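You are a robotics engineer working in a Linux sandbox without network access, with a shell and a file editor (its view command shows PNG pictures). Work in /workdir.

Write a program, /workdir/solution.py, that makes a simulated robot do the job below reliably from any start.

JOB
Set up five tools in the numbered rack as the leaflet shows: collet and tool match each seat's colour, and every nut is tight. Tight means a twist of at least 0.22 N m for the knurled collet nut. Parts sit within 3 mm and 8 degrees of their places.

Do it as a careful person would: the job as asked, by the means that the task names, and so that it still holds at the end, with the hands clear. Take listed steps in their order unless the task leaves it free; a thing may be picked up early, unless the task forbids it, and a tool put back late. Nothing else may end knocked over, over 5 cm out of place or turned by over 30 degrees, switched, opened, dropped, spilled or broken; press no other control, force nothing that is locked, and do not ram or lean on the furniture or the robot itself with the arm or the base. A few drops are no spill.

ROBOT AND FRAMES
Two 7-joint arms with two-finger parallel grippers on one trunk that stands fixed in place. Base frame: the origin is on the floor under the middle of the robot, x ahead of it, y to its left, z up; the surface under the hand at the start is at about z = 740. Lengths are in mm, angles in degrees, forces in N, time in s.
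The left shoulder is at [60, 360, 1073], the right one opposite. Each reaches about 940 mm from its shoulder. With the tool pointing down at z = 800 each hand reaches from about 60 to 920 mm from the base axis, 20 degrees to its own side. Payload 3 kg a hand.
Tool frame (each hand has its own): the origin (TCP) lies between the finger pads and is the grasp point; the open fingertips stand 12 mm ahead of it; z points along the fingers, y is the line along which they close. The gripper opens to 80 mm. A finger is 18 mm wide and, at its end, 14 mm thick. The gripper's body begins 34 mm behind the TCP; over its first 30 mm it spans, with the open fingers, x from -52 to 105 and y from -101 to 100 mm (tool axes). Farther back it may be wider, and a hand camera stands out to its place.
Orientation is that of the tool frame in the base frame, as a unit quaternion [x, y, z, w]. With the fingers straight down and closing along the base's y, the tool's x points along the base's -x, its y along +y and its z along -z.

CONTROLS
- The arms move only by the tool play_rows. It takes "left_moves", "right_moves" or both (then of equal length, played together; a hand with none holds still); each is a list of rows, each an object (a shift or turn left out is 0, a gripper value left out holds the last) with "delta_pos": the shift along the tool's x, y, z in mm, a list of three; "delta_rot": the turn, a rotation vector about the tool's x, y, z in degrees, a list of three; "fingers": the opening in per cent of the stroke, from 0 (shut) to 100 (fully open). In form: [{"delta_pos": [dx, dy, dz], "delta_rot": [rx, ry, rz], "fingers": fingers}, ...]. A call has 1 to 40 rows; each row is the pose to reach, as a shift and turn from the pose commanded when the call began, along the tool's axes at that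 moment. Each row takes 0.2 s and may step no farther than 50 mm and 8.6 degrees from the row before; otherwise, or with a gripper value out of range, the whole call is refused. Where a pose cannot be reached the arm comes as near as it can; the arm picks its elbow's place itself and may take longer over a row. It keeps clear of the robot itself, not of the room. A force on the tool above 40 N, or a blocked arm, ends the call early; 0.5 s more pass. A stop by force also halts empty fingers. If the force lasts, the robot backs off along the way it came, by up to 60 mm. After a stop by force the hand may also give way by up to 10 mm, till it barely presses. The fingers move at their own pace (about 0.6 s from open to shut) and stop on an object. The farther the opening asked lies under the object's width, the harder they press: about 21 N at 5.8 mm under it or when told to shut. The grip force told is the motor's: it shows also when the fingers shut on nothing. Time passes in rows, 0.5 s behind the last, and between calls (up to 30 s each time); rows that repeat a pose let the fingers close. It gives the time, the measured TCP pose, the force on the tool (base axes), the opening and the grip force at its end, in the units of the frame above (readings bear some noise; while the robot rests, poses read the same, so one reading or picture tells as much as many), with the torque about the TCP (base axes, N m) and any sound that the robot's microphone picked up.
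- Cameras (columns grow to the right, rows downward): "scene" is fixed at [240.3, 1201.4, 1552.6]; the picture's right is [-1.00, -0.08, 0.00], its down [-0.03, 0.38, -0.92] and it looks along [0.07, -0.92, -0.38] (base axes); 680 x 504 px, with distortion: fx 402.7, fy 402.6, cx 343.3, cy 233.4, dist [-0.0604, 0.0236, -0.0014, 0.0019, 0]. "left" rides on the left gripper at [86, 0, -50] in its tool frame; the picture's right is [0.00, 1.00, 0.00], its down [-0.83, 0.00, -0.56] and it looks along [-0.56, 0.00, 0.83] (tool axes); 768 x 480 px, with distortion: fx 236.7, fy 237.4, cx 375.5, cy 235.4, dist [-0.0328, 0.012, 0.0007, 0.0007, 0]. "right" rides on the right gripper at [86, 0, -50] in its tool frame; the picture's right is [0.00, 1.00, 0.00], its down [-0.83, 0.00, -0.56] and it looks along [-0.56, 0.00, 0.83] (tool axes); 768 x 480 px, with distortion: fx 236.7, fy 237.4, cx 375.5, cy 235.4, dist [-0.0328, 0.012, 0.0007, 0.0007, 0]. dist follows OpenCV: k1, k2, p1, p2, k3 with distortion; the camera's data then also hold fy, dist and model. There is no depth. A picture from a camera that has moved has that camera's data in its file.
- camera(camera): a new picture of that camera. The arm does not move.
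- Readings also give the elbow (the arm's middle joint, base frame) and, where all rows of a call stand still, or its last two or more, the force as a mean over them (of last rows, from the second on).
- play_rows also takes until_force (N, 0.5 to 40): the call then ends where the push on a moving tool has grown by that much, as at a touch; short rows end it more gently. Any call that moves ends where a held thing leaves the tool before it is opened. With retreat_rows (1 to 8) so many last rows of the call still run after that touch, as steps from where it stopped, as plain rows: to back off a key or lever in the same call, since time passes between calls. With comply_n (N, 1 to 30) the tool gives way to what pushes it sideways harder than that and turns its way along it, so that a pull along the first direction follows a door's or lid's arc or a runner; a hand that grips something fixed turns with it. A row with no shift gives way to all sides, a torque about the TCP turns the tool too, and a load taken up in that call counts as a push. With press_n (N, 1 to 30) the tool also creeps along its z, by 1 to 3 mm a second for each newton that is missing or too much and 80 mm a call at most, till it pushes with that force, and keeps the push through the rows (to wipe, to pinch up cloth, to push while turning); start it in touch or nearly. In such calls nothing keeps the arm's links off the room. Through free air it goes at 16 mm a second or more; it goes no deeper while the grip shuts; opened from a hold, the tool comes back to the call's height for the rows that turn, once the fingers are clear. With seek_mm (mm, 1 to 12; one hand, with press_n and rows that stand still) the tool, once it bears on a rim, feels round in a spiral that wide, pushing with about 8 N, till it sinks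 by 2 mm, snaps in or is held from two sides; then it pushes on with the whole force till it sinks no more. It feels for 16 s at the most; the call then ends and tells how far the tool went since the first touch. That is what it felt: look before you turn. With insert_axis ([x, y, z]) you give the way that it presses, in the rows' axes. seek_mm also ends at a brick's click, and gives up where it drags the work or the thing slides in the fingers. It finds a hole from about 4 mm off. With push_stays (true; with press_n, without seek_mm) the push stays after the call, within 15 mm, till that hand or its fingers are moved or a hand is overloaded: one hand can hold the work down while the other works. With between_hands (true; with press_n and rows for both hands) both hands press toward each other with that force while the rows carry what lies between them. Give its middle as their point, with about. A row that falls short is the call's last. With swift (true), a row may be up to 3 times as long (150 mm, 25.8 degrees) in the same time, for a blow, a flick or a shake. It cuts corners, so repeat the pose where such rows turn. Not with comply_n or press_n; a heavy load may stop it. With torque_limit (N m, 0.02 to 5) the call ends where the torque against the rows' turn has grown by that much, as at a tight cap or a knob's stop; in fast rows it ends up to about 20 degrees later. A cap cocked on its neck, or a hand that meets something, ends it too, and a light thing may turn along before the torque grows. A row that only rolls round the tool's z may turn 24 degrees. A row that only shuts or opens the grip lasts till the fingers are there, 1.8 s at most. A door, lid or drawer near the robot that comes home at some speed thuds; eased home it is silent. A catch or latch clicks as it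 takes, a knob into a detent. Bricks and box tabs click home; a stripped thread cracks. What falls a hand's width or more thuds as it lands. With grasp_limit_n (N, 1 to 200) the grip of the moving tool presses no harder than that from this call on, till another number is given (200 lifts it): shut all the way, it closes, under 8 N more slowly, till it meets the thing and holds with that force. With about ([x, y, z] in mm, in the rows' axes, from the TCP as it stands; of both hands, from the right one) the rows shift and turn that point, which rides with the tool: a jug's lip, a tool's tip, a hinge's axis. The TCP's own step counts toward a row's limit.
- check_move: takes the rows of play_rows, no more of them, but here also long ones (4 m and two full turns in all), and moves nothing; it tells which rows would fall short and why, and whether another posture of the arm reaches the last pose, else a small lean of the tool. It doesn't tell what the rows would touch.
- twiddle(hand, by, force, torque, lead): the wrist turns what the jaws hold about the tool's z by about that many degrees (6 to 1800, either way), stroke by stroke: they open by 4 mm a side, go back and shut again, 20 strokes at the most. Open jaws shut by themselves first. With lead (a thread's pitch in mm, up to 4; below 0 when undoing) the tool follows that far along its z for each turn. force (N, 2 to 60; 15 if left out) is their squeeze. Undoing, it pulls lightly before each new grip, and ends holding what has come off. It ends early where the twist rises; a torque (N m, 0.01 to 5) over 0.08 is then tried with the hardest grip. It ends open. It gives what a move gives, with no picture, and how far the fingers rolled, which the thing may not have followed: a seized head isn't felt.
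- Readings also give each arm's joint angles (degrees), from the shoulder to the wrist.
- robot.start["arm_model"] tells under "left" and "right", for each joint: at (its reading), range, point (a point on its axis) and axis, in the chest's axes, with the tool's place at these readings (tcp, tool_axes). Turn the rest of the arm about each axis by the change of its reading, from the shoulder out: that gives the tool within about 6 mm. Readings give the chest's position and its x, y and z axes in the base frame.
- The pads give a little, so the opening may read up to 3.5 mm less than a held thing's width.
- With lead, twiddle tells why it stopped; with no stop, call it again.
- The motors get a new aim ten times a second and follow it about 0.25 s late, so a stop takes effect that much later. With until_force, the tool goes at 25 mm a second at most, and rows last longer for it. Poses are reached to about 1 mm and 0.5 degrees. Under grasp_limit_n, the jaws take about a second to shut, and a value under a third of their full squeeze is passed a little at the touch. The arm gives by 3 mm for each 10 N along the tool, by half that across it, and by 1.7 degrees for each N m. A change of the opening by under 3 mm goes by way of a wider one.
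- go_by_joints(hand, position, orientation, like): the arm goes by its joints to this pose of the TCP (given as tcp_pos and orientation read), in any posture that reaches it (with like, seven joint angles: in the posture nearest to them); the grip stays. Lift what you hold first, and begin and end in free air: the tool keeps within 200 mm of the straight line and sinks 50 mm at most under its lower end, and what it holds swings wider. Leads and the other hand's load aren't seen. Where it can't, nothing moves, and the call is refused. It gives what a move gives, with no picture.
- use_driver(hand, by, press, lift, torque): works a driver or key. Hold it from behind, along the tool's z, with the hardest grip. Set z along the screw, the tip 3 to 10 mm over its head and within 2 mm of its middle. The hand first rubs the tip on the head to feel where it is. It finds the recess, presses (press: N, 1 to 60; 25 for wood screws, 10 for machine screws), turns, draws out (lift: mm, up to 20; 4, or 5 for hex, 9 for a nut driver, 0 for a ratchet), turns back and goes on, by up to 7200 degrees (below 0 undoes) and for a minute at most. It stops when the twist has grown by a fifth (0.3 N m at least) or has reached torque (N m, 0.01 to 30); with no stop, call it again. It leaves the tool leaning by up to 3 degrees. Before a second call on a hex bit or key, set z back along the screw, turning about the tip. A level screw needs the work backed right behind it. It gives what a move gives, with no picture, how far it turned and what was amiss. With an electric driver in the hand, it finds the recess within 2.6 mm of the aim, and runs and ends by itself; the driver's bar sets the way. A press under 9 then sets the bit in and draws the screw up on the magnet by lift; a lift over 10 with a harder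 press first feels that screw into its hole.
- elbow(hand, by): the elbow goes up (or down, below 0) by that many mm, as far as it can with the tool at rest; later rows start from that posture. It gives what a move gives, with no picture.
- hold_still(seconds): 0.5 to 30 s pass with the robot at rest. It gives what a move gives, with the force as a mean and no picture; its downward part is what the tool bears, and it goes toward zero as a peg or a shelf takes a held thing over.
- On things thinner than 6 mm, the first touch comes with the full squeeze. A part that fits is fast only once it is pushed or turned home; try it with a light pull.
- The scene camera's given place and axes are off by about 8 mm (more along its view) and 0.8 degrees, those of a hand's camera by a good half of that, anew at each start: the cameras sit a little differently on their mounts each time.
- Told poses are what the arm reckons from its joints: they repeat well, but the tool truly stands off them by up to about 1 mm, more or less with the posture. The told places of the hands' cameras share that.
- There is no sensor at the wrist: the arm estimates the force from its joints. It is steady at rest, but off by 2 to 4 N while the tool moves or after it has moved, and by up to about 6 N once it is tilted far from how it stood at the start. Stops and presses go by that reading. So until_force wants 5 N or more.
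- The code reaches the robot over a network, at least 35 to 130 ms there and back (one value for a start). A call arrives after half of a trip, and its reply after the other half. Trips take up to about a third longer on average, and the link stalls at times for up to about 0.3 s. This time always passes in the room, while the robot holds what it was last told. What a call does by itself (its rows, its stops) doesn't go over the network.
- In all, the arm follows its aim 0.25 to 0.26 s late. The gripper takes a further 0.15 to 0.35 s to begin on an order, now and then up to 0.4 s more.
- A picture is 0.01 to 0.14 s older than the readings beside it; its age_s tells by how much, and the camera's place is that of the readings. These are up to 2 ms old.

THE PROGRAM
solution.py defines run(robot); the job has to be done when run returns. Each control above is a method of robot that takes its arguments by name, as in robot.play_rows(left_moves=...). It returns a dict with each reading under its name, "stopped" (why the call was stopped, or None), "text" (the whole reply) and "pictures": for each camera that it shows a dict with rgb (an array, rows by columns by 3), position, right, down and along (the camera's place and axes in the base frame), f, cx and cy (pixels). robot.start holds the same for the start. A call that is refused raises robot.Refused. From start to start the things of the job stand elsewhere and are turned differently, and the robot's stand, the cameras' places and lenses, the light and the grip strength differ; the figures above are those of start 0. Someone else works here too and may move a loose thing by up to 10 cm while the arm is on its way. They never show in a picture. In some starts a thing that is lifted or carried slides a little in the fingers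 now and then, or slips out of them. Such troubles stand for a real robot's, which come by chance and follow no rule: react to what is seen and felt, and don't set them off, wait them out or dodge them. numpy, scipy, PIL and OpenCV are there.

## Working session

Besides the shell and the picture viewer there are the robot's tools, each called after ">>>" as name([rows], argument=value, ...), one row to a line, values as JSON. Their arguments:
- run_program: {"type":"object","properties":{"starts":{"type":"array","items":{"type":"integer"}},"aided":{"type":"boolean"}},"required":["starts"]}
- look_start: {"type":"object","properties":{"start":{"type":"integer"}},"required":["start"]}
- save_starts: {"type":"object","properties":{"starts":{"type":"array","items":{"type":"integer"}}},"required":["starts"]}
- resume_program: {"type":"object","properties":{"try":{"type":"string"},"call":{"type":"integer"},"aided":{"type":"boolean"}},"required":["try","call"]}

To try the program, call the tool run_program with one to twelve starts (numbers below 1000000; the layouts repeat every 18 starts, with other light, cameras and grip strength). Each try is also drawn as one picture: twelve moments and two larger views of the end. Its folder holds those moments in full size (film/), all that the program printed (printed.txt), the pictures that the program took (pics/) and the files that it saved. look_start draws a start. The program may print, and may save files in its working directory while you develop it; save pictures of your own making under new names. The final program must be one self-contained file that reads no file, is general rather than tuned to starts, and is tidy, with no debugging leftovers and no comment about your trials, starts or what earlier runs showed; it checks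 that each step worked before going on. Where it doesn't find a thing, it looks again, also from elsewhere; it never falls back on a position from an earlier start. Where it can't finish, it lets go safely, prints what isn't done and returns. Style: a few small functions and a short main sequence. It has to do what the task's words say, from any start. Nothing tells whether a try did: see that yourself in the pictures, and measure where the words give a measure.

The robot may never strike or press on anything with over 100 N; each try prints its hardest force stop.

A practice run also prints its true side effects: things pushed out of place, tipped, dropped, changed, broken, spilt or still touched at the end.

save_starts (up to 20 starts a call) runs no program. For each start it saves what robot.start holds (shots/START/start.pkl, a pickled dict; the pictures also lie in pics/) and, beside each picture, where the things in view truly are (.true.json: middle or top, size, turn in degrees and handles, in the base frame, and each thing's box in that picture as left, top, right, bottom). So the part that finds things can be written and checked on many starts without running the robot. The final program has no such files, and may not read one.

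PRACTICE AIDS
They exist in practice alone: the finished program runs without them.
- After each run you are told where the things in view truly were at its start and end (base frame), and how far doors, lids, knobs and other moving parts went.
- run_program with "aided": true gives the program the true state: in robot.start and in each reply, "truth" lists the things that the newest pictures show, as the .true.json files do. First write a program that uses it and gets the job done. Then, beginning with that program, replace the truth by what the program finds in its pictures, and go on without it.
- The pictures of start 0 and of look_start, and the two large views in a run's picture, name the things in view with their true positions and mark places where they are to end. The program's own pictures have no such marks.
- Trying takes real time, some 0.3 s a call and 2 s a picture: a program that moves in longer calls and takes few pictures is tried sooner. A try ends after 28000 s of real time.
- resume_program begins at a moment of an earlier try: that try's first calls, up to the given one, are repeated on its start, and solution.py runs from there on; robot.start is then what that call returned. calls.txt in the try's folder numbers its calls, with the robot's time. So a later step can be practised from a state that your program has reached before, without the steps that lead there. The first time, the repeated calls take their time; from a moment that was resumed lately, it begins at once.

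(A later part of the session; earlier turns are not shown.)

```bash
cd /workdir; ls; wc -l src/*; cat src/a_head.py src/b_shapes.py src/c_view.py
```

```text
build.sh
crop.py
dev
drops.sh
drp.py
ed.py
ep.py
ins.py
lg.sh
mont.py
pics
pm.py
runs
seg.sh
shots
sm.sh
solution.py
sq.py
src
start0
tab.py
v
   60 src/a_head.py
  145 src/b_shapes.py
   97 src/c_view.py
  261 src/d_fixtures.py
  149 src/e_parts.py
  281 src/f_arm.py
  232 src/g_plan.py
  162 src/h_look.py
  314 src/i_job.py
 1701 total
"""Set up five tools in the numbered rack: holders, then collets, then tools, then nuts, done up tight.

Lengths are in mm and angles in degrees; places are in the base frame unless said otherwise.
"""
import contextlib
import functools
import itertools
from dataclasses import dataclass, replace

import cv2
import numpy as np
from scipy import ndimage
from scipy.optimize import approx_fprime, least_squares
from scipy.spatial import cKDTree
from scipy.spatial.transform import Rotation, Slerp

X, Y, Z = np.eye(3)
TABLE = 740.0


# ---------------------------------------------------------------- geometry

def norm(v):
    return np.linalg.norm(v, axis=-1)


def unit(v):
    return v / np.maximum(norm(v), 1e-9)[..., None]


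def turn(axis, degrees):
    return Rotation.from_rotvec(np.multiply.outer(np.radians(degrees), axis)).as_matrix()


def rotvec(matrix):
    return np.degrees(Rotation.from_matrix(matrix).as_rotvec())


def down(yaw=0.0, pitch=0.0):
    """Tool axes with the fingers down; a positive pitch leans the fingers toward the camera's side."""
    return turn(Z, yaw) @ np.diag([-1.0, 1.0, -1.0]) @ turn(Y, pitch)


def lattice(xs, ys, zs):
    return np.stack(np.meshgrid(xs, ys, zs, indexing="ij"), -1).astype(float)


def circle(radius, count):
    angles = np.arange(count) * 2 * np.pi / count
    return radius * np.c_[np.cos(angles), np.sin(angles), np.zeros(count)]


def frames(axes, toward):
    """Frames, as rows, with z along the axes and x as near to a given way as can be."""
    side = unit(np.cross(axes, toward))
    return np.stack([np.cross(side, axes), side, axes], -2)


def disc(radius):
    return np.uint8(np.hypot(*np.ogrid[-radius:radius + 1, -radius:radius + 1]) < radius + 0.5)


# ---------------------------------------------------------------- what the things look like

WOOD = np.array([0.60, 0.46, 0.34])
SHANKS = {"red": 8, "yellow": 6, "green": 12, "blue": 7, "white": 10}
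FLUTES = {"red": "mirror", "yellow": "mirror", "green": "mirror", "blue": "black", "white": "black"}
MATERIALS = [*SHANKS, "steel", "slate", "black", "wood", "mirror"]
RACK_TOP, HOLE_FLOOR = TABLE + 72, TABLE + 4
SEATS = lattice([0], np.arange(2, -3, -1) * 74, [0]).reshape(-1, 3)  # from the middle of the rack's top
LABELS = SEATS + [-32.8, 21.5, 0]
HOLES = lattice(np.arange(-2, 3) * 48, [-25], [0]).reshape(-1, 3)  # from the middle of the top of the tools' stand
RANDOM = np.random.default_rng(0)


@dataclass
class Fit:
    """How a part goes into its place."""
    home: float  # the height of its middle over the rack's top
    rim: float  # how far above that it first can meet something
    rest: float  # how far above that it rests till it is turned
    slack: float  # how much higher than meant it may be let go
    hover: float = 8.0  # how far above the rim it is brought, as it may have slid down in the fingers


class Shape:
    """A turned part. Its profile runs from the bottom round the outside into the bore: (height, radius, material)."""

    def __init__(self, name, profile, mark, rests, fit):
        self.name, self.profile, self.fit = name, profile, fit
        self.mark = mark  # its most telling patch: material, height, size
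        self.rests = rests  # the tilts at which it can lie
        self.heights, self.radii = np.array([row[:2] for row in profile], float).T
        self.half = self.heights.max()
        self.cloud = self.surface(2.0)[0]
        self.core = np.linspace(-0.7, 0.7, 9) * self.half
        self.core_radii = np.array([norm(self.cloud[abs(self.cloud[:, 2] - height) < 2, :2]).max() for height in self.core])

    def surface(self, step):
        points, labels = [], []
        for (h0, r0, _), (h1, r1, material) in itertools.pairwise(self.profile):
            for h, r in np.linspace((h0, r0), (h1, r1), int(np.hypot(h1 - h0, r1 - r0) / step) + 2):
                points.append(circle(r, int(2 * np.pi * r / step) + 1) + h * Z)
                labels += [MATERIALS.index(material)] * len(points[-1])
        return np.vstack(points), np.array(labels)

    def depth(self, axes):
        """How far below its middle the part reaches."""
        up = np.clip(axes[..., 2:], -1, 1)
        return (self.radii * np.sqrt(1 - up ** 2) - self.heights * up).max(-1)

    def oddness(self, axes):
        """How unusual it is for the part to rest with its axis so, from 0 to 1."""
        tilts = np.degrees(np.arccos(np.clip(axes[..., 2:], -1, 1)))
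        return (abs(tilts - self.rests).min(-1) / 15 - 0.2).clip(0, 1)

    def sketches(self):
        """The sketches for every 6 degrees between the part's axis and the line of sight."""
        cell = norm(self.cloud).max() / 70
        points, labels = self.surface(cell / 2)
        rings = [circle(radius, 300) + height * Z for height, radius in zip(self.heights, self.radii)]
        flanks = [points[points[:, 1] == 0] @ turn(Z, angle) for angle in (90, -90)]
        sides = (sketch(points, labels, np.vstack(rings + flanks), angle, cell) for angle in range(0, 181, 6))
        return [np.array(column) for column in zip(*sides)]


def sketch(points, labels, curves, angle, cell):
    """What shows of a surface from one side: patches and their materials, edges with their normals and materials."""
    def cells(places):
        return tuple((np.rint(places @ frame[:, :2] / cell).astype(int) + 80).T)

    def spread(weights, pairs):
        total = np.cumsum(weights * (np.arange(161) >= 80))
        rows, columns = np.divmod(np.searchsorted(total, (np.arange(pairs) + RANDOM.random(pairs)) / pairs * total[-1]), 161)
        return np.tile(rows, 2), np.tile(columns, 2)

    def mirrored(vectors):
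        return np.float32(vectors * np.repeat([[1, 1, 1], [1, -1, 1]], len(vectors) // 2, 0))

    frame = turn(Y, angle)
    order = np.argsort(points @ frame[:, 2])
    nearest = np.full((161, 161), -1)
    nearest[cells(points[order])] = order
    image, depth = np.where(nearest < 0, -1, labels[nearest]), np.where(nearest < 0, -99, points[nearest] @ frame[:, 2])
    normals, share, rim = np.zeros(image.shape + (3,)), np.zeros(image.shape), np.zeros(image.shape, bool)
    for label in np.unique(image)[1:]:
        patch = ndimage.binary_opening(image == label)
        slope = np.stack(np.gradient(cv2.GaussianBlur(patch.astype(float), None, 2)), -1)
        normals[patch] = -unit(slope[patch]) @ frame.T[:2]
        rim |= patch & ~ndimage.binary_erosion(patch)
        share[patch] = 3 if MATERIALS[label] in SHANKS else 0.5 if MATERIALS[label] == "mirror" else 1
    inner, edge = spread(share * ~rim, 24), spread(share * rim, 52)
    curves = curves[curves @ frame[:, 2] > ndimage.minimum_filter(depth, 3)[cells(curves)] - cell]
    edges = curves[cKDTree(curves @ frame[:, :2] / cell + 80).query(np.transpose(edge) + normals[edge] @ frame[:, :2] / 2)[1]]
    return mirrored(points[nearest[inner]]), image[inner], mirrored(edges), mirrored(normals[edge]), image[edge]


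def collet_shape(colour):
    bore = SHANKS[colour] / 2 + 0.2
    profile = [(-10, 0, ""), (-10, bore, "black"), (-16, bore, "black"), (-16, 6.5, "mirror"), (7, 9.5, "mirror"),
               (8, 8.8, "mirror"), (16, 8.8, colour), (16, bore, colour), (0, bore, "black"), (0, 0, "black")]
    return Shape(f"{colour} collet", profile, (colour, 14, 7), (0, 83, 180), Fit(50, 22, 0, 6))


def tool_shape(colour):
    radius, flutes = SHANKS[colour] / 2, FLUTES[colour]
    profile = [(-37.5, 0, ""), (-37.5, radius, "mirror"), (-1, radius, "mirror"), (9, radius, colour),
               (12, radius, "mirror"), (36, radius, flutes), (37.5, 0, flutes)]
    return Shape(f"{colour} tool", profile, (colour, 4, 4), (0, 90), Fit(71.5, 32, 0, 22, 24))


HOLDER = Shape("holder", [(-61, 0, ""), (-61, 4, "black"), (-56, 5.2, "black"), (-53, 3, "black"), (-46, 3, "black"),
                          (-46, 7.5, "black"), (-43, 8.2, "black"), (6.5, 15.9, "steel"), (6.5, 23, "black"),
                          (24.5, 23, "black"), (24.5, 12, "black"), (48.5, 12, "black"), (61.5, 12.4, "mirror"),
                          (61.5, 10, "black"), (40, 7, "black"), (40, 0, "black")],
               ("black", 20, 14), (0, 15, 76, 90, 180), Fit(-5, 73, 7, 18))
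NUT = Shape("nut", [(6, 0, ""), (6, 6.8, "wood"), (6, 13, "mirror"), (-12, 13, "mirror"), (-12, 16.5, "steel"),
                    (9, 17, "mirror"), (12, 14.5, "mirror"), (12, 6.8, "steel"), (7, 6.8, "black"), (7, 0, "black")],
            ("steel", 12, 11), (0, 90, 180), Fit(58, 62.5, 4.5, 5))
COLLETS = {colour: collet_shape(colour) for colour in SHANKS}
TOOLS = {colour: tool_shape(colour) for colour in SHANKS}


@dataclass(eq=False)
class Part:
    shape: Shape
    middle: np.ndarray
    axis: np.ndarray
    score: float = 1.0

    def at(self, height):
        return self.middle + height * self.axis

    def above(self, rise):
        return replace(self, middle=self.middle + rise * Z)

    def in_stand(self):
        return self.shape in TOOLS.values() and self.axis[2] > 0.99 and abs(self.middle[2] - self.shape.half - HOLE_FLOOR) < 1

    def cloud(self):
        return self.middle + self.shape.cloud @ frames(self.axis, X + 0.1 * Y)

    def core(self):
        return self.at(self.shape.core[:, None])


# ---------------------------------------------------------------- pictures

class View:
    """A hand camera's picture, corrected for its mount and its colour cast, with each pixel's likely material."""

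    def __init__(self, picture, mount, gain):
        self.picture = picture
        self.remount(mount)
        log = np.log(picture["rgb"] * gain + 0.02).astype(np.float32)
        looks = materials(cv2.GaussianBlur(log, None, 0.6))
        light = log.mean(2, keepdims=True)
        vivid = log + 2 * cv2.GaussianBlur(log - light, None, 0.6) / (1 + (0.15 / np.exp(light)) ** 2)
        self.tones = np.uint8((50 * vivid + 200).clip(0, 255))  # 50 steps to a factor of e
        self.materials = np.uint8(255 * np.vstack([looks[material] for material in MATERIALS]))
        self.clear = np.zeros(log.shape[:2], np.uint8)  # where the gripper hides nothing
        self.clear[3:285, 3:-3] = 1

    def remount(self, mount):
        told = np.array([self.picture[axis] for axis in ("right", "down", "along")]).T
        self.axes = told @ turn(mount[3:], 1)
        self.eye = self.picture["position"] + told @ mount[:3]

    def unmask(self, palm, *fingers):
        """Open the view between and beside the fingers, given by their points, down to the edge of the palm."""
        self.clear[3:int(self.pixels(palm)[0, 1]), 3:-3] = 1
        for finger in fingers:
            cv2.fillConvexPoly(self.clear, cv2.convexHull(np.int32(self.pixels(finger).round())), 0)

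    def pixels(self, points):
        f, fy, cx, cy = (float(self.picture[name]) for name in ("f", "fy", "cx", "cy"))
        k1, k2, p1, p2, k3 = map(float, self.picture["dist"])
        local = (np.float32(points) - np.float32(self.eye)) @ np.float32(self.axes)
        depth = np.maximum(local[..., 2], 1)
        x, y = local[..., 0] / depth, local[..., 1] / depth
        r = np.minimum(x * x + y * y, 5)
        scale = 1 + r * (k1 + r * (k2 + r * k3)) + 2 * (p1 * y + p2 * x)
        return np.stack([f * (x * scale + p2 * r) + cx, fy * (y * scale + p1 * r) + cy], -1)

    def log_colour(self, pixels):
        return sample(self.tones, pixels) / np.float32(50)

    def looks_like(self, material, pixels):
        """How much pixels look like a material, given by its name or by a number for each pixel."""
        number = MATERIALS.index(material) if isinstance(material, str) else material
        return sample(self.materials, pixels + np.float32(np.multiply.outer(number, [0, len(self.tones)]))) / np.float32(255)

    def bare(self, pixels):
        """How plainly pixels show the bench's wood or the tape on it."""
        return sample(self.clear, pixels) * np.minimum(self.looks_like("wood", pixels) + self.looks_like("yellow", pixels), 1)


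def materials(log):
    """How much each pixel looks like each material, from 0 to 1."""
    def over(value, limit, softness=0.05):
        return 0.5 + 0.5 * np.tanh((value - limit) / (2 * softness))

    light = np.exp(log).mean(2)
    redness, blueness = log[..., 0] - log[..., 1], log[..., 2] - log[..., 1]
    grey = over(0.19, np.hypot(redness - 0.05, blueness + 0.04), 0.02)
    wood = over(0.2, np.hypot(redness - 0.3, blueness + 0.38), 0.02) * over(light, 0.11, 0.015)
    lit, area = (cv2.GaussianBlur(image, None, 25) + 0.02 for image in (wood * light / 0.48, wood))
    light = light / (lit / area) ** 0.8  # the wood nearby tells how deep the shade is
    return {"red": over(redness, 0.6) * over(blueness, -0.5) * over(light, 0.12, 0.02),
            "yellow": over(-0.75, blueness) * over(0.42, redness, 0.02) * over(light, 0.2, 0.02),
            "green": over(-0.12, redness) * over(-0.2, blueness),
            "blue": over(-0.1, redness) * over(blueness, 0.17),
            "white": grey * over(light, 0.42),
            "steel": grey * over(light, 0.27, 0.03),
            "slate": grey * over(0.45, light, 0.03),
            "mirror": 0.5 + 0.5 * grey * over(light, 0.2, 0.03),
            "black": over(0.22, light, 0.025),
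            "wood": wood}


def colour_gain(pictures):
    """The gain per colour that gives the bench's wood its usual look."""
    return WOOD / np.median(np.vstack([picture["rgb"][:285:4, ::4].reshape(-1, 3) for picture in pictures]), 0)


def sample(image, pixels):
    """Bilinear values of an image at any array of pixel places; 0 outside it."""
    flat = pixels.reshape(-1, 2)
    padded = np.pad(flat, ((0, -len(flat) % 512), (0, 0))).reshape(-1, 512, 2)
    values = cv2.remap(image, padded, None, cv2.INTER_LINEAR).reshape((-1,) + image.shape[2:])
    return values[:len(flat)].reshape(pixels.shape[:-1] + image.shape[2:])


def fused(views, material, points):
    """How much points in space look like a material, trusting most the views from right above them."""
    total, weights = np.zeros(points.shape[:-1], np.float32), 1e-3
    for view in views:
        pixels = view.pixels(points)
        weight = sample(view.clear, pixels) * unit(np.float32(view.eye - points))[..., 2] ** 8
        total, weights = total + weight * view.looks_like(material, pixels), weights + weight
    return total / weights
```

```bash
cd /workdir; cat src/e_parts.py
```

```text
# ---------------------------------------------------------------- finding the parts

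FAINT, LIKELY, SURE = 0.41, 0.53, 0.63  # scores of sightings


def likeness(shape, views, middles, axes):
    """How well the views show a part in each of many poses, from about 0 to 1."""
    total, weights = np.zeros(len(middles)), 1e-9
    for view in views:
        sight = view.eye - middles
        angle = np.degrees(np.arccos(np.clip(np.sum(unit(sight) * axes, 1), -1, 1)))
        patches, paints, edges, normals, rims = (column[np.rint(angle / 6).astype(int)] for column in shape.sketches)
        frame, origin = np.float32(frames(axes, sight)), np.float32(middles[:, None])
        across = normals * np.float32(1.5 * norm(sight) / view.picture["f"]).clip(shape.radii.max() / 12)[:, None, None]
        on, inside, outside = (view.pixels(origin + p @ frame) for p in (patches, edges - across, edges + across))
        contrast = np.tanh(norm(view.log_colour(inside) - view.log_colour(outside)) / 0.4)
        polarity = view.looks_like(rims, inside) - view.looks_like(rims, outside)
        seen_on, seen_edge = sample(view.clear, on), sample(view.clear, outside)
        trust = (150 / norm(sight)) ** 2
        total = total + trust * (0.3 * (seen_on * view.looks_like(paints, on)).mean(1)
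                                 + (seen_edge * (0.35 * contrast + 0.35 * polarity)).mean(1))
        weights = weights + trust * np.maximum(0.3 * seen_on.mean(1) + 0.7 * seen_edge.mean(1), 0.5)
    return total / weights


def isolation(part, views, bench):
    """How far a part hides wood that ought to show, while the wood round it does show, from 0 to 1."""
    others = [other for other in bench.loose + bench.seated if other.shape is not part.shape]
    cloud, marks = part.cloud() - part.middle, []
    for view in views:
        ways = circle(1, 24) @ frames(unit(view.eye - part.middle), X)
        rim = cloud[(cloud @ ways.T).argmax(0)]
        points = part.middle + np.array([0.3 * rim, 0.7 * rim, ways * (np.sum(rim * ways, 1)[:, None] + 6)])
        behind = view.eye + (points - view.eye) * (TABLE + 0.5 - view.eye[2]) / (points - view.eye)[..., 2:]
        pixels = view.pixels(points)
        odd = (sample(view.clear, pixels) - view.bare(pixels)) * ~bench.hidden(behind, view.eye, others)
        marks.append(odd[:2].mean() - 2 * odd[2].mean())
    return np.clip(marks or [0], 0, 1).mean()


def judged(part, views, bench):
    """A sighting's score: how many views agree on it, and how well it stands out from the wood."""
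    views = bench.best_views(views, part.middle, 5)
    votes = [likeness(part.shape, [view], part.middle[None], part.axis[None])[0] for view in views]
    return np.mean([0.25, *votes]) + 0.15 * np.tanh(isolation(part, views, bench) / 0.2)


def rated(part, views, bench):
    """A sighting with its score: less at an odd tilt, on a label, and where the same showed while no part was there."""
    on_label = norm(bench.rack.at(LABELS) - part.at(part.shape.mark[1])).min() < 20
    usual = 0.05 * (part.shape is HOLDER) + 0.17 * part.in_stand() - 0.03 * part.shape.oddness(part.axis) - 0.06 * on_label
    before = 0 if any(overlap(part, other) for other in bench.laid_out) else judged(part, bench.first_views, bench)
    return replace(part, score=judged(part, views, bench) + usual - np.clip(before - 0.28, 0, 0.15))


def fit(shape, views, middles, axes, settle, shift=3.0, swing=8.0, rounds=9):
    """The best pose near some guesses; settle() turns any poses into ones that the part can really have."""
    for shrink in 0.7 ** np.arange(rounds):
        middles, axes = settle(middles, axes)
        scores = likeness(shape, views, middles, axes) - 0.03 * shape.oddness(axes)
        best = np.argsort(-scores)[:8]
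        part = Part(shape, middles[best[0]], axes[best[0]], scores[best[0]])
        if part.score < 0.4 - 0.25 * shrink:
            break
        kept = np.resize(best, 96 if swing else 40)
        noise = RANDOM.normal(size=(2, len(kept), 3)) * shrink
        noise[:, :len(best)] = 0
        middles, axes = middles[kept] + shift * noise[0], unit(axes[kept] + np.radians(swing) * noise[1])
    return part


def search(shape, views, bench, area, level, tilts, seeds=40):
    """Likely poses of parts that rest at a level within an area, given by its low and high corner."""
    material, height, size = shape.mark
    ground = lattice(*(np.arange(low, high + 1, 3) for low, high in zip(*area)), [level])[:, :, 0]
    axes = np.vstack([circle(np.sin(t), int(1 + 23.9 * np.sin(t))) + np.cos(t) * Z for t in np.radians(tilts)])
    lifts = np.unique(np.rint((shape.depth(axes) + height * axes[:, 2]) / 4) * 4)
    marks = ndimage.gaussian_filter(np.max([fused(views, material, ground + lift * Z) for lift in lifts], 0), size / 6)
    promise = (marks - ndimage.grey_opening(marks, (1, 2 * size))).clip(None, marks - ndimage.grey_opening(marks, (2 * size, 1)))
    promise *= bench.bears(ground)
    offsets = lattice(*[np.linspace(-0.6, 0.6, 3 if len(axes) > 1 else 7) * size] * 2, [0]).reshape(-1, 1, 3)
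    found = []
    while len(found) < seeds and promise.max() > 0.06:
        seed = ground[np.unravel_index(promise.argmax(), promise.shape)]
        promise[norm(ground - seed) < 1.6 * size] = 0
        if near := bench.best_views(views, seed + lifts[0] * Z):
            guesses = (seed + offsets - height * axes).reshape(-1, 3), np.tile(axes, (len(offsets), 1))
            found.append(fit(shape, near, *guesses, resting(shape, level), swing=8 * (len(axes) > 1)))
    return found


def sightings(shape, views, bench, area, fallen=True):
    """What views seem to show of missing parts in an area, the likeliest first: as they are laid out, or also fallen."""
    area, found = np.clip(area, *bench.area()), []
    rests = [shape.rests] if shape is HOLDER else [[tilt] for tilt in shape.rests if fallen or tilt == 0]
    if shape in TOOLS.values():
        found += search(shape, views, bench, around(bench.stand.top, 130), HOLE_FLOOR, [0])
        rests = [*rests, [20, 45, 68]] if fallen else []
    for level, tilts in itertools.product((TABLE, bench.stand.top[2], RACK_TOP) if fallen else (TABLE,), rests):
        found += search(shape, views, bench, area, level, tilts)
    found = [rated(part, views, bench) for part in found if part.score > 0.3 and not bench.rules_out(part)]
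    found = [part for part in found if part.score > FAINT and bench.has_room(part)]
    found = [part for part in found if not any(other.score > part.score and overlap(part, other) for other in found)]
    return sorted(found, key=bench.credit, reverse=True)


def around(point, reach):
    return point[:2] - reach, point[:2] + reach


def refit(part, views, reach=6):
    """A resting part's pose as close views show it."""
    shape, swing = part.shape, 6 * (abs(part.axis[2]) < 0.999)
    middles = part.middle + lattice(*[np.arange(-reach, reach + 1, 1.5)] * 2, [0]).reshape(-1, 3)
    settle = resting(shape, part.middle[2] - shape.depth(part.axis))
    part = fit(shape, views, middles, np.tile(part.axis, (len(middles), 1)), settle, 1.5, swing)
    if shape is NUT and abs(part.axis[2]) < 0.7:
        return by_groove(part, views, settle)
    return centred(part, views, lattice(*[np.linspace(-1.5, 1.5, 13)] * 2, [0]).reshape(-1, 3))


def centred(part, views, shifts):
    """The part at the middle of those shifts that the views support best."""
    scores = likeness(part.shape, views, part.middle + shifts, np.tile(part.axis, (len(shifts), 1)))
    weights = (scores - scores.max() + 0.04).clip(0)
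    return replace(part, middle=part.middle + weights @ shifts / weights.sum(), score=scores.max())


def by_groove(nut, views, settle):
    """The pose of a nut that lies on its side, from the dark groove round its closed end."""
    middles = nut.middle + lattice(*[np.arange(-8, 8.1, 0.8)] * 2, [0]).reshape(-1, 1, 3)
    middles, axes = settle(*(poses.reshape(-1, 3) for poses in np.broadcast_arrays(middles, circle(1, 90))))
    arcs, scores = circle(17, 36)[np.arange(-7, 8)] + np.outer([6.4, 8.3, 10.2], Z)[:, None], 0
    for view in views:
        light = view.log_colour(view.pixels(middles[:, None, None] + arcs @ frames(axes, view.eye - middles)[:, None])).mean(-1)
        scores += (light[:, ::2].min(1) - light[:, 1]).clip(-0.5, 0.5).mean(1) / len(views)
    likely = np.argsort(-scores)[:200]
    best = likely[np.argmax(scores[likely] + likeness(NUT, views, middles[likely], axes[likely]))]
    return replace(nut, middle=middles[best], axis=axes[best])


def resting(shape, level):
    return lambda middles, axes: (np.c_[middles[:, :2], level + shape.depth(axes)], axes)


def overlap(one, other):
    return (norm(one.core()[:, None] - other.core()) < 0.55 * (one.shape.core_radii[:, None] + other.shape.core_radii)).any()
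```

```bash
cd /workdir; cat src/d_fixtures.py
```

```text
# ---------------------------------------------------------------- finding the fixtures

@dataclass
class Fixture:
    """A thing that stands flat on the bench: the middle of its top and its turn."""
    top: np.ndarray
    yaw: float

    def at(self, points):
        return self.top + points @ turn(Z, self.yaw).T


def outline(half_x, half_y):
    along = np.linspace(-0.95, 0.95, 8)
    corners = np.vstack([lattice(along, [-1, 1], [0]).reshape(-1, 3), lattice([-1, 1], along, [0]).reshape(-1, 3)])
    return corners * [half_x, half_y, 0]


def rectangle(material, half_x, half_y):
    """Marks of a rectangle: its material lies just inside of its outline, and not just outside."""
    return [(material, outline(half_x + d, half_y + d), -np.sign(d) / 2) for d in (-7, -2, 2, 7)]


def find_fixture(views, height, marks, near=None):
    """Where marks (material, points, weight) on a level face fit the views best, and how well."""
    corner, cell = np.array([200.0, -700.0]), 2.0
    plane = lattice(corner[0] + cell * np.arange(500), corner[1] + cell * np.arange(700), [height])[:, :, 0]
    maps = {material: fused(views, material, plane) for material in {mark[0] for mark in marks}}
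    best = (0, near or Fixture(np.array([650, 0, height]), 0.0))
    rounds = [((30, 30), 2, 3, 0.5)] if near else [((300, 560), 8, 30, 3), ((12, 90), 2, 3, 0.5)]
    for reach, step, swing, notch in rounds + [((4, 4), 0.5, 1, 0.2)]:
        found = best[1]
        tops = found.top + lattice(*(np.arange(-r, r, step) for r in reach), [0]).reshape(-1, 3)
        for yaw in found.yaw + np.arange(-swing, swing + notch, notch):
            score = 0
            for material, points, weight in marks:
                cells = np.float32((tops[:, None, :2] + (points @ turn(Z, yaw).T)[:, :2] - corner) / cell)
                score = score + weight * sample(maps[material], cells[..., ::-1]).mean(1)
            if score.max() > best[0]:
                best = (score.max(), Fixture(tops[score.argmax()], yaw))
    return best


def find_rack(views, near=None):
    marks = [(colour, LABELS, 1) for colour in SHANKS if colour != "white"]
    marks += [(colour, LABELS - 37 * Y, -1) for colour in SHANKS if colour != "white"]
    beyond = lattice([-25, 0, 25], [-240, -220, 220, 240], [0]).reshape(-1, 3)
    marks += [("yellow", np.vstack([SEATS - 21 * Y, SEATS + 21 * Y]), 1), ("white", LABELS - 37 * Y, 1), ("steel", beyond, -1)]
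    return find_fixture(views, RACK_TOP, marks + 3 * rectangle("steel", 42, 190), near)


def find_leaflet(views):
    """The middle of the leaflet's foot."""
    foot = lattice([0], np.linspace(-205, 205, 42), [0]).reshape(-1, 3)
    inner, outer = (lattice([6, 12], np.r_[ends, -ends], [0]).reshape(-1, 3) for ends in np.array([[190, 200, 208], [213, 221, 231]]))
    marks = [("wood", foot + d * X, -np.sign(d) / 2) for d in (-9, -2, 2, 9)]
    return find_fixture(views, TABLE, marks + [("wood", inner, -0.6), ("wood", outer, 0.6), ("steel", foot + 130 * X, 0.5)])


def read_labels(views, rack):
    """The colour of each seat's label."""
    window = rack.at(LABELS[:, None] + lattice(range(-12, 13, 3), range(-15, 16, 3), [0]).reshape(-1, 3))
    looks = {colour: fused(views, colour, window).mean(1) * (colour != "white") for colour in SHANKS}
    return max(itertools.permutations(SHANKS), key=lambda order: sum(looks[c][i] for i, c in enumerate(order)))


def label_sightings(views, rack, colours, reach):
    """The middle of each coloured label in each view that shows all of it: (view, label number, pixel)."""
    window = lattice(np.arange(-7 - reach, 7.1 + reach, 0.5), np.arange(-10 - reach, 10.1 + reach, 0.5), [0])
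    for view, (number, colour) in itertools.product(views, enumerate(colours)):
        points = rack.at(LABELS[number] + window.reshape(-1, 3))
        pixels = view.pixels(points)
        weight = view.looks_like(colour, pixels) ** 2
        steep = unit(view.eye - points[0])[2] > 0.55
        if colour != "white" and steep and sample(view.clear, pixels).min() > 0.9 and 500 < weight.sum() < 1500:
            yield view, number, view.pixels(weight @ points / weight.sum())


def calibrate(views, rack, colours):
    """How a camera really sits on its mount, and where it then sees the rack, from the rack's labels."""
    def apply(guess):
        for view in views:
            view.remount(guess[:6])
        return Fixture(rack.top + np.r_[guess[6:8], 0], rack.yaw + guess[8])

    def misses(guess):
        labels = apply(guess).at(LABELS)
        errors = [(view.pixels(labels[number]) - pixel) / 0.4 for view, number, pixel in sightings]
        return np.r_[np.ravel(errors), guess / spread]

    spread = np.array([8, 8, 8, 0.8, 0.8, 0.8, 20, 20, 2])
    guess = np.zeros(9)
    for reach in (9, 4, 3):
        sightings = list(label_sightings(views, apply(guess), colours, reach))
        guess = least_squares(misses, guess, lambda g: approx_fprime(g, misses, spread / 100), loss="soft_l1").x
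    calibrate.info = (len(sightings), np.std(misses(guess)[:-9]) * 0.4, np.sqrt(np.diag(np.linalg.inv((lambda J: J.T @ J)(approx_fprime(guess, misses, spread / 100))))))  # DEV
    return guess[:6], apply(guess)


def grown(relief, margin):
    """A map of heights with all things wider by a margin."""
    return cv2.dilate(relief, disc(round(margin / Bench.CELL)))


def depth_into(relief, points):
    """How deep sets of points reach into a map of heights."""
    return (relief[Bench.cells(points)] - points[..., 2]).max(-1)


class Bench:
    """The fixtures and the loose parts on the bench, with a map of how high things reach."""
    CORNER, CELL = np.array([150.0, -800.0]), 2.0
    GRID = lattice(CORNER[0] + CELL * np.arange(500), CORNER[1] + CELL * np.arange(820), [TABLE])[:, :, 0]

    def __init__(self):
        self.rack = self.stand = self.block = self.leaflet = self.last_seen = None
        self.loose, self.seated, self.mirages, self.fumbles = [], [], [], []
        self.first_views, self.laid_out, self.sweeps = [], [], 0
        self.solid = self.footing = np.float32(self.GRID[..., 2])
        self.clutter = self.solid + 130

    def note_fixtures(self, views):
        """Map the rack and what stands round it; a thing that doesn't show stays where it was last seen."""
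        def seen(found, least, known):
            print("fixture", found)  # DEV
            return found[1] if found[0] > least else known

        self.stand = seen(find_fixture(views, TABLE + 18, rectangle("slate", 119, 47)), 0.5 if self.stand else -1, self.stand)
        self.block = seen(find_fixture(views, RACK_TOP, rectangle("blue", 104, 74.5)), 0.3, self.block)
        self.leaflet = seen(find_leaflet(views), 0.9, self.leaflet)
        self.solid = np.float32(self.GRID[..., 2])
        self.add(self.rack, 43, 191, -68)
        self.add(self.rack, 28, 191)
        self.add(self.rack, 13, 215, -60)
        for end in self.rack.at(np.outer([-184, 184], Y)):
            self.add(Fixture(end, self.rack.yaw), 43, 7)
        self.add(self.rack, 9, 175, 7)
        self.add(self.stand, 120, 48)
        if self.block:
            self.add(self.block, 105, 75.5)
        if self.leaflet:
            self.add(Fixture(self.leaflet.at(146 * X), self.leaflet.yaw), 150, 216, 260, slope=np.tan(np.radians(60)))
        self.footing = self.solid  # as yet without the edges of the rack's top, under which the fingers can reach
        self.add(self.rack, 43, 191)

    def add(self, fixture, half_x, half_y, height=0, slope=0):
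        local = (self.GRID - fixture.top) @ turn(Z, fixture.yaw)
        inside = (abs(local[..., :2]) <= [half_x, half_y]).all(2)
        self.solid = np.maximum(self.solid, np.float32(inside * (fixture.top[2] + height + slope * local[..., 0])))

    @classmethod
    def cells(cls, points):
        return tuple(((points[..., i] - cls.CORNER[i]) / cls.CELL + 0.5).astype(int).clip(0, cls.GRID.shape[i] - 1) for i in (0, 1))

    def area(self):
        return np.array([275, self.rack.top[1] - 620]), np.array([990, self.rack.top[1] + 530])

    def rim(self):
        low, high = self.area()
        return ((self.GRID[..., :2] < low + 40) | (self.GRID[..., :2] > high)).any(2)

    def spare(self, shape):
        return [part for part in self.loose if part.shape is shape]

    def lacks(self, shape):
        return (len(SEATS) if shape in (HOLDER, NUT) else 1) - sum(part.shape is shape for part in self.seated)

    def misses(self, shape):
        return self.lacks(shape) > len(self.spare(shape))

    def has_room(self, part):
        return self.misses(part.shape) and not any(overlap(part, other) for other in self.loose)

    def rules_out(self, part):
        """Whether a sighting hangs in the air or is inside of something."""
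        if part.in_stand():
            return norm((self.stand.at(HOLES) - part.middle)[:, :2]).min() > 7
        cloud = part.cloud()
        buried = np.median(self.footing[self.cells(cloud)] - cloud[:, 2]) > 0
        return buried or self.floor(cloud).max() < cloud[:, 2].min() - 8 or any(overlap(part, other) for other in self.seated)

    def credit(self, part):
        """A sighting's score, less for each time that it came to nothing."""
        return part.score - 0.1 * sum(other.shape is part.shape and norm(other.middle - part.middle) < 12 for other in self.mirages)

    def note(self, part):
        self.loose.append(part)
        self.clutter[norm(self.GRID[..., :2] - part.middle[:2]) < part.shape.half + 22] = TABLE

    def lose(self, part):
        """Forget where a part is, all but that it is to be looked for round there."""
        (self.loose if part in self.loose else self.seated).remove(part)
        self.last_seen = part.middle

    def doubt(self, part):
        self.mirages.append(part)
        self.lose(part)

    def floor(self, points):
        return self.solid[self.cells(points)]

    def bears(self, points):
        """Whether there is a level face right under points."""
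        before, here, beyond = (self.floor(points + shift * X) for shift in (-4, 0, 4))
        return (abs(here - points[..., 2] - 4) < 11) & ((here == before) | (here == beyond))

    def relief(self, without=(), under_rack=False):
        heights = np.maximum(self.footing if under_rack else self.solid, self.clutter)
        for part in self.loose + self.seated:
            if part not in without:
                cloud = part.cloud()
                np.maximum.at(heights, self.cells(cloud), np.float32(cloud[:, 2]))
        return heights

    def note_clutter(self, views):
        """Whatever else hides the wood from every side is taken to stand there."""
        self.clutter[:] = TABLE
        standing = ~ndimage.binary_dilation(self.relief() > TABLE, disc(8))
        for height in range(4, 61, 8):
            points = self.GRID[standing] + height * Z
            standing[standing] = np.max([view.bare(view.pixels(points)) for view in views], 0) < 0.6
            standing = ndimage.binary_opening(standing, disc(1))
            self.clutter[ndimage.binary_dilation(standing, disc(2))] = TABLE + height + 6

    def way_out(self, points):
        """A short shift along the bench after which no fixture is right above some points."""
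        solid = grown(self.solid, 2)
        for shifts in (circle(distance, 24) for distance in range(0, 90, 4)):
            if (free := depth_into(solid, points + shifts[:, None]) < 25).any():
                return 1.5 * shifts[free][(shifts[free] @ shifts[free].sum(0)).argmax()]
        return np.zeros(3)

    def open_ways(self, start, end):
        """Level ways between two places, first those that keep a load best off the fixtures and the bench's edges."""
        risk = 0.06 + cv2.GaussianBlur(np.float32(self.rim() | (self.solid > TABLE)), None, 20)
        steps = np.vstack([np.zeros(3), circle(75, 12), circle(150, 12)])
        corners = np.array([[start, start + a, end + b, end] for a in steps for b in steps])
        corners[..., 2] = min(start[2], end[2])
        legs = np.linspace(corners[:, :-1], corners[:, 1:], 20, endpoint=False, axis=2)
        costs = (risk[self.cells(legs)].mean(2) * norm(np.diff(corners, axis=1))).sum(1)
        return legs[costs.argsort()].reshape(len(costs), -1, 3)

    def hidden(self, points, eye, parts):
        """Whether a fixture or one of some parts is between points and an eye."""
        lines = np.linspace(points, eye, 70)
        cells, heights = self.cells(lines), lines[..., 2]
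        inside = heights < np.where(heights > RACK_TOP - 8, self.solid[cells], self.footing[cells])
        for part in parts:
            near = norm(lines - part.middle) < part.shape.half + 20
            inside[near] |= (norm(lines[near, None] - part.core()) < part.shape.core_radii).any(1)
        return inside.any(0)

    def best_views(self, views, point, count=4):
        """The nearest views that have a free line of sight to a point."""
        def shows(view):
            framed = sample(view.clear, view.pixels(point + circle(9, 4))).min() > 0.9
            return framed and not self.hidden(point[None] + 6 * Z, view.eye, self.seated)[0]

        return list(itertools.islice(filter(shows, sorted(views, key=lambda view: norm(view.eye - point))), count))
```

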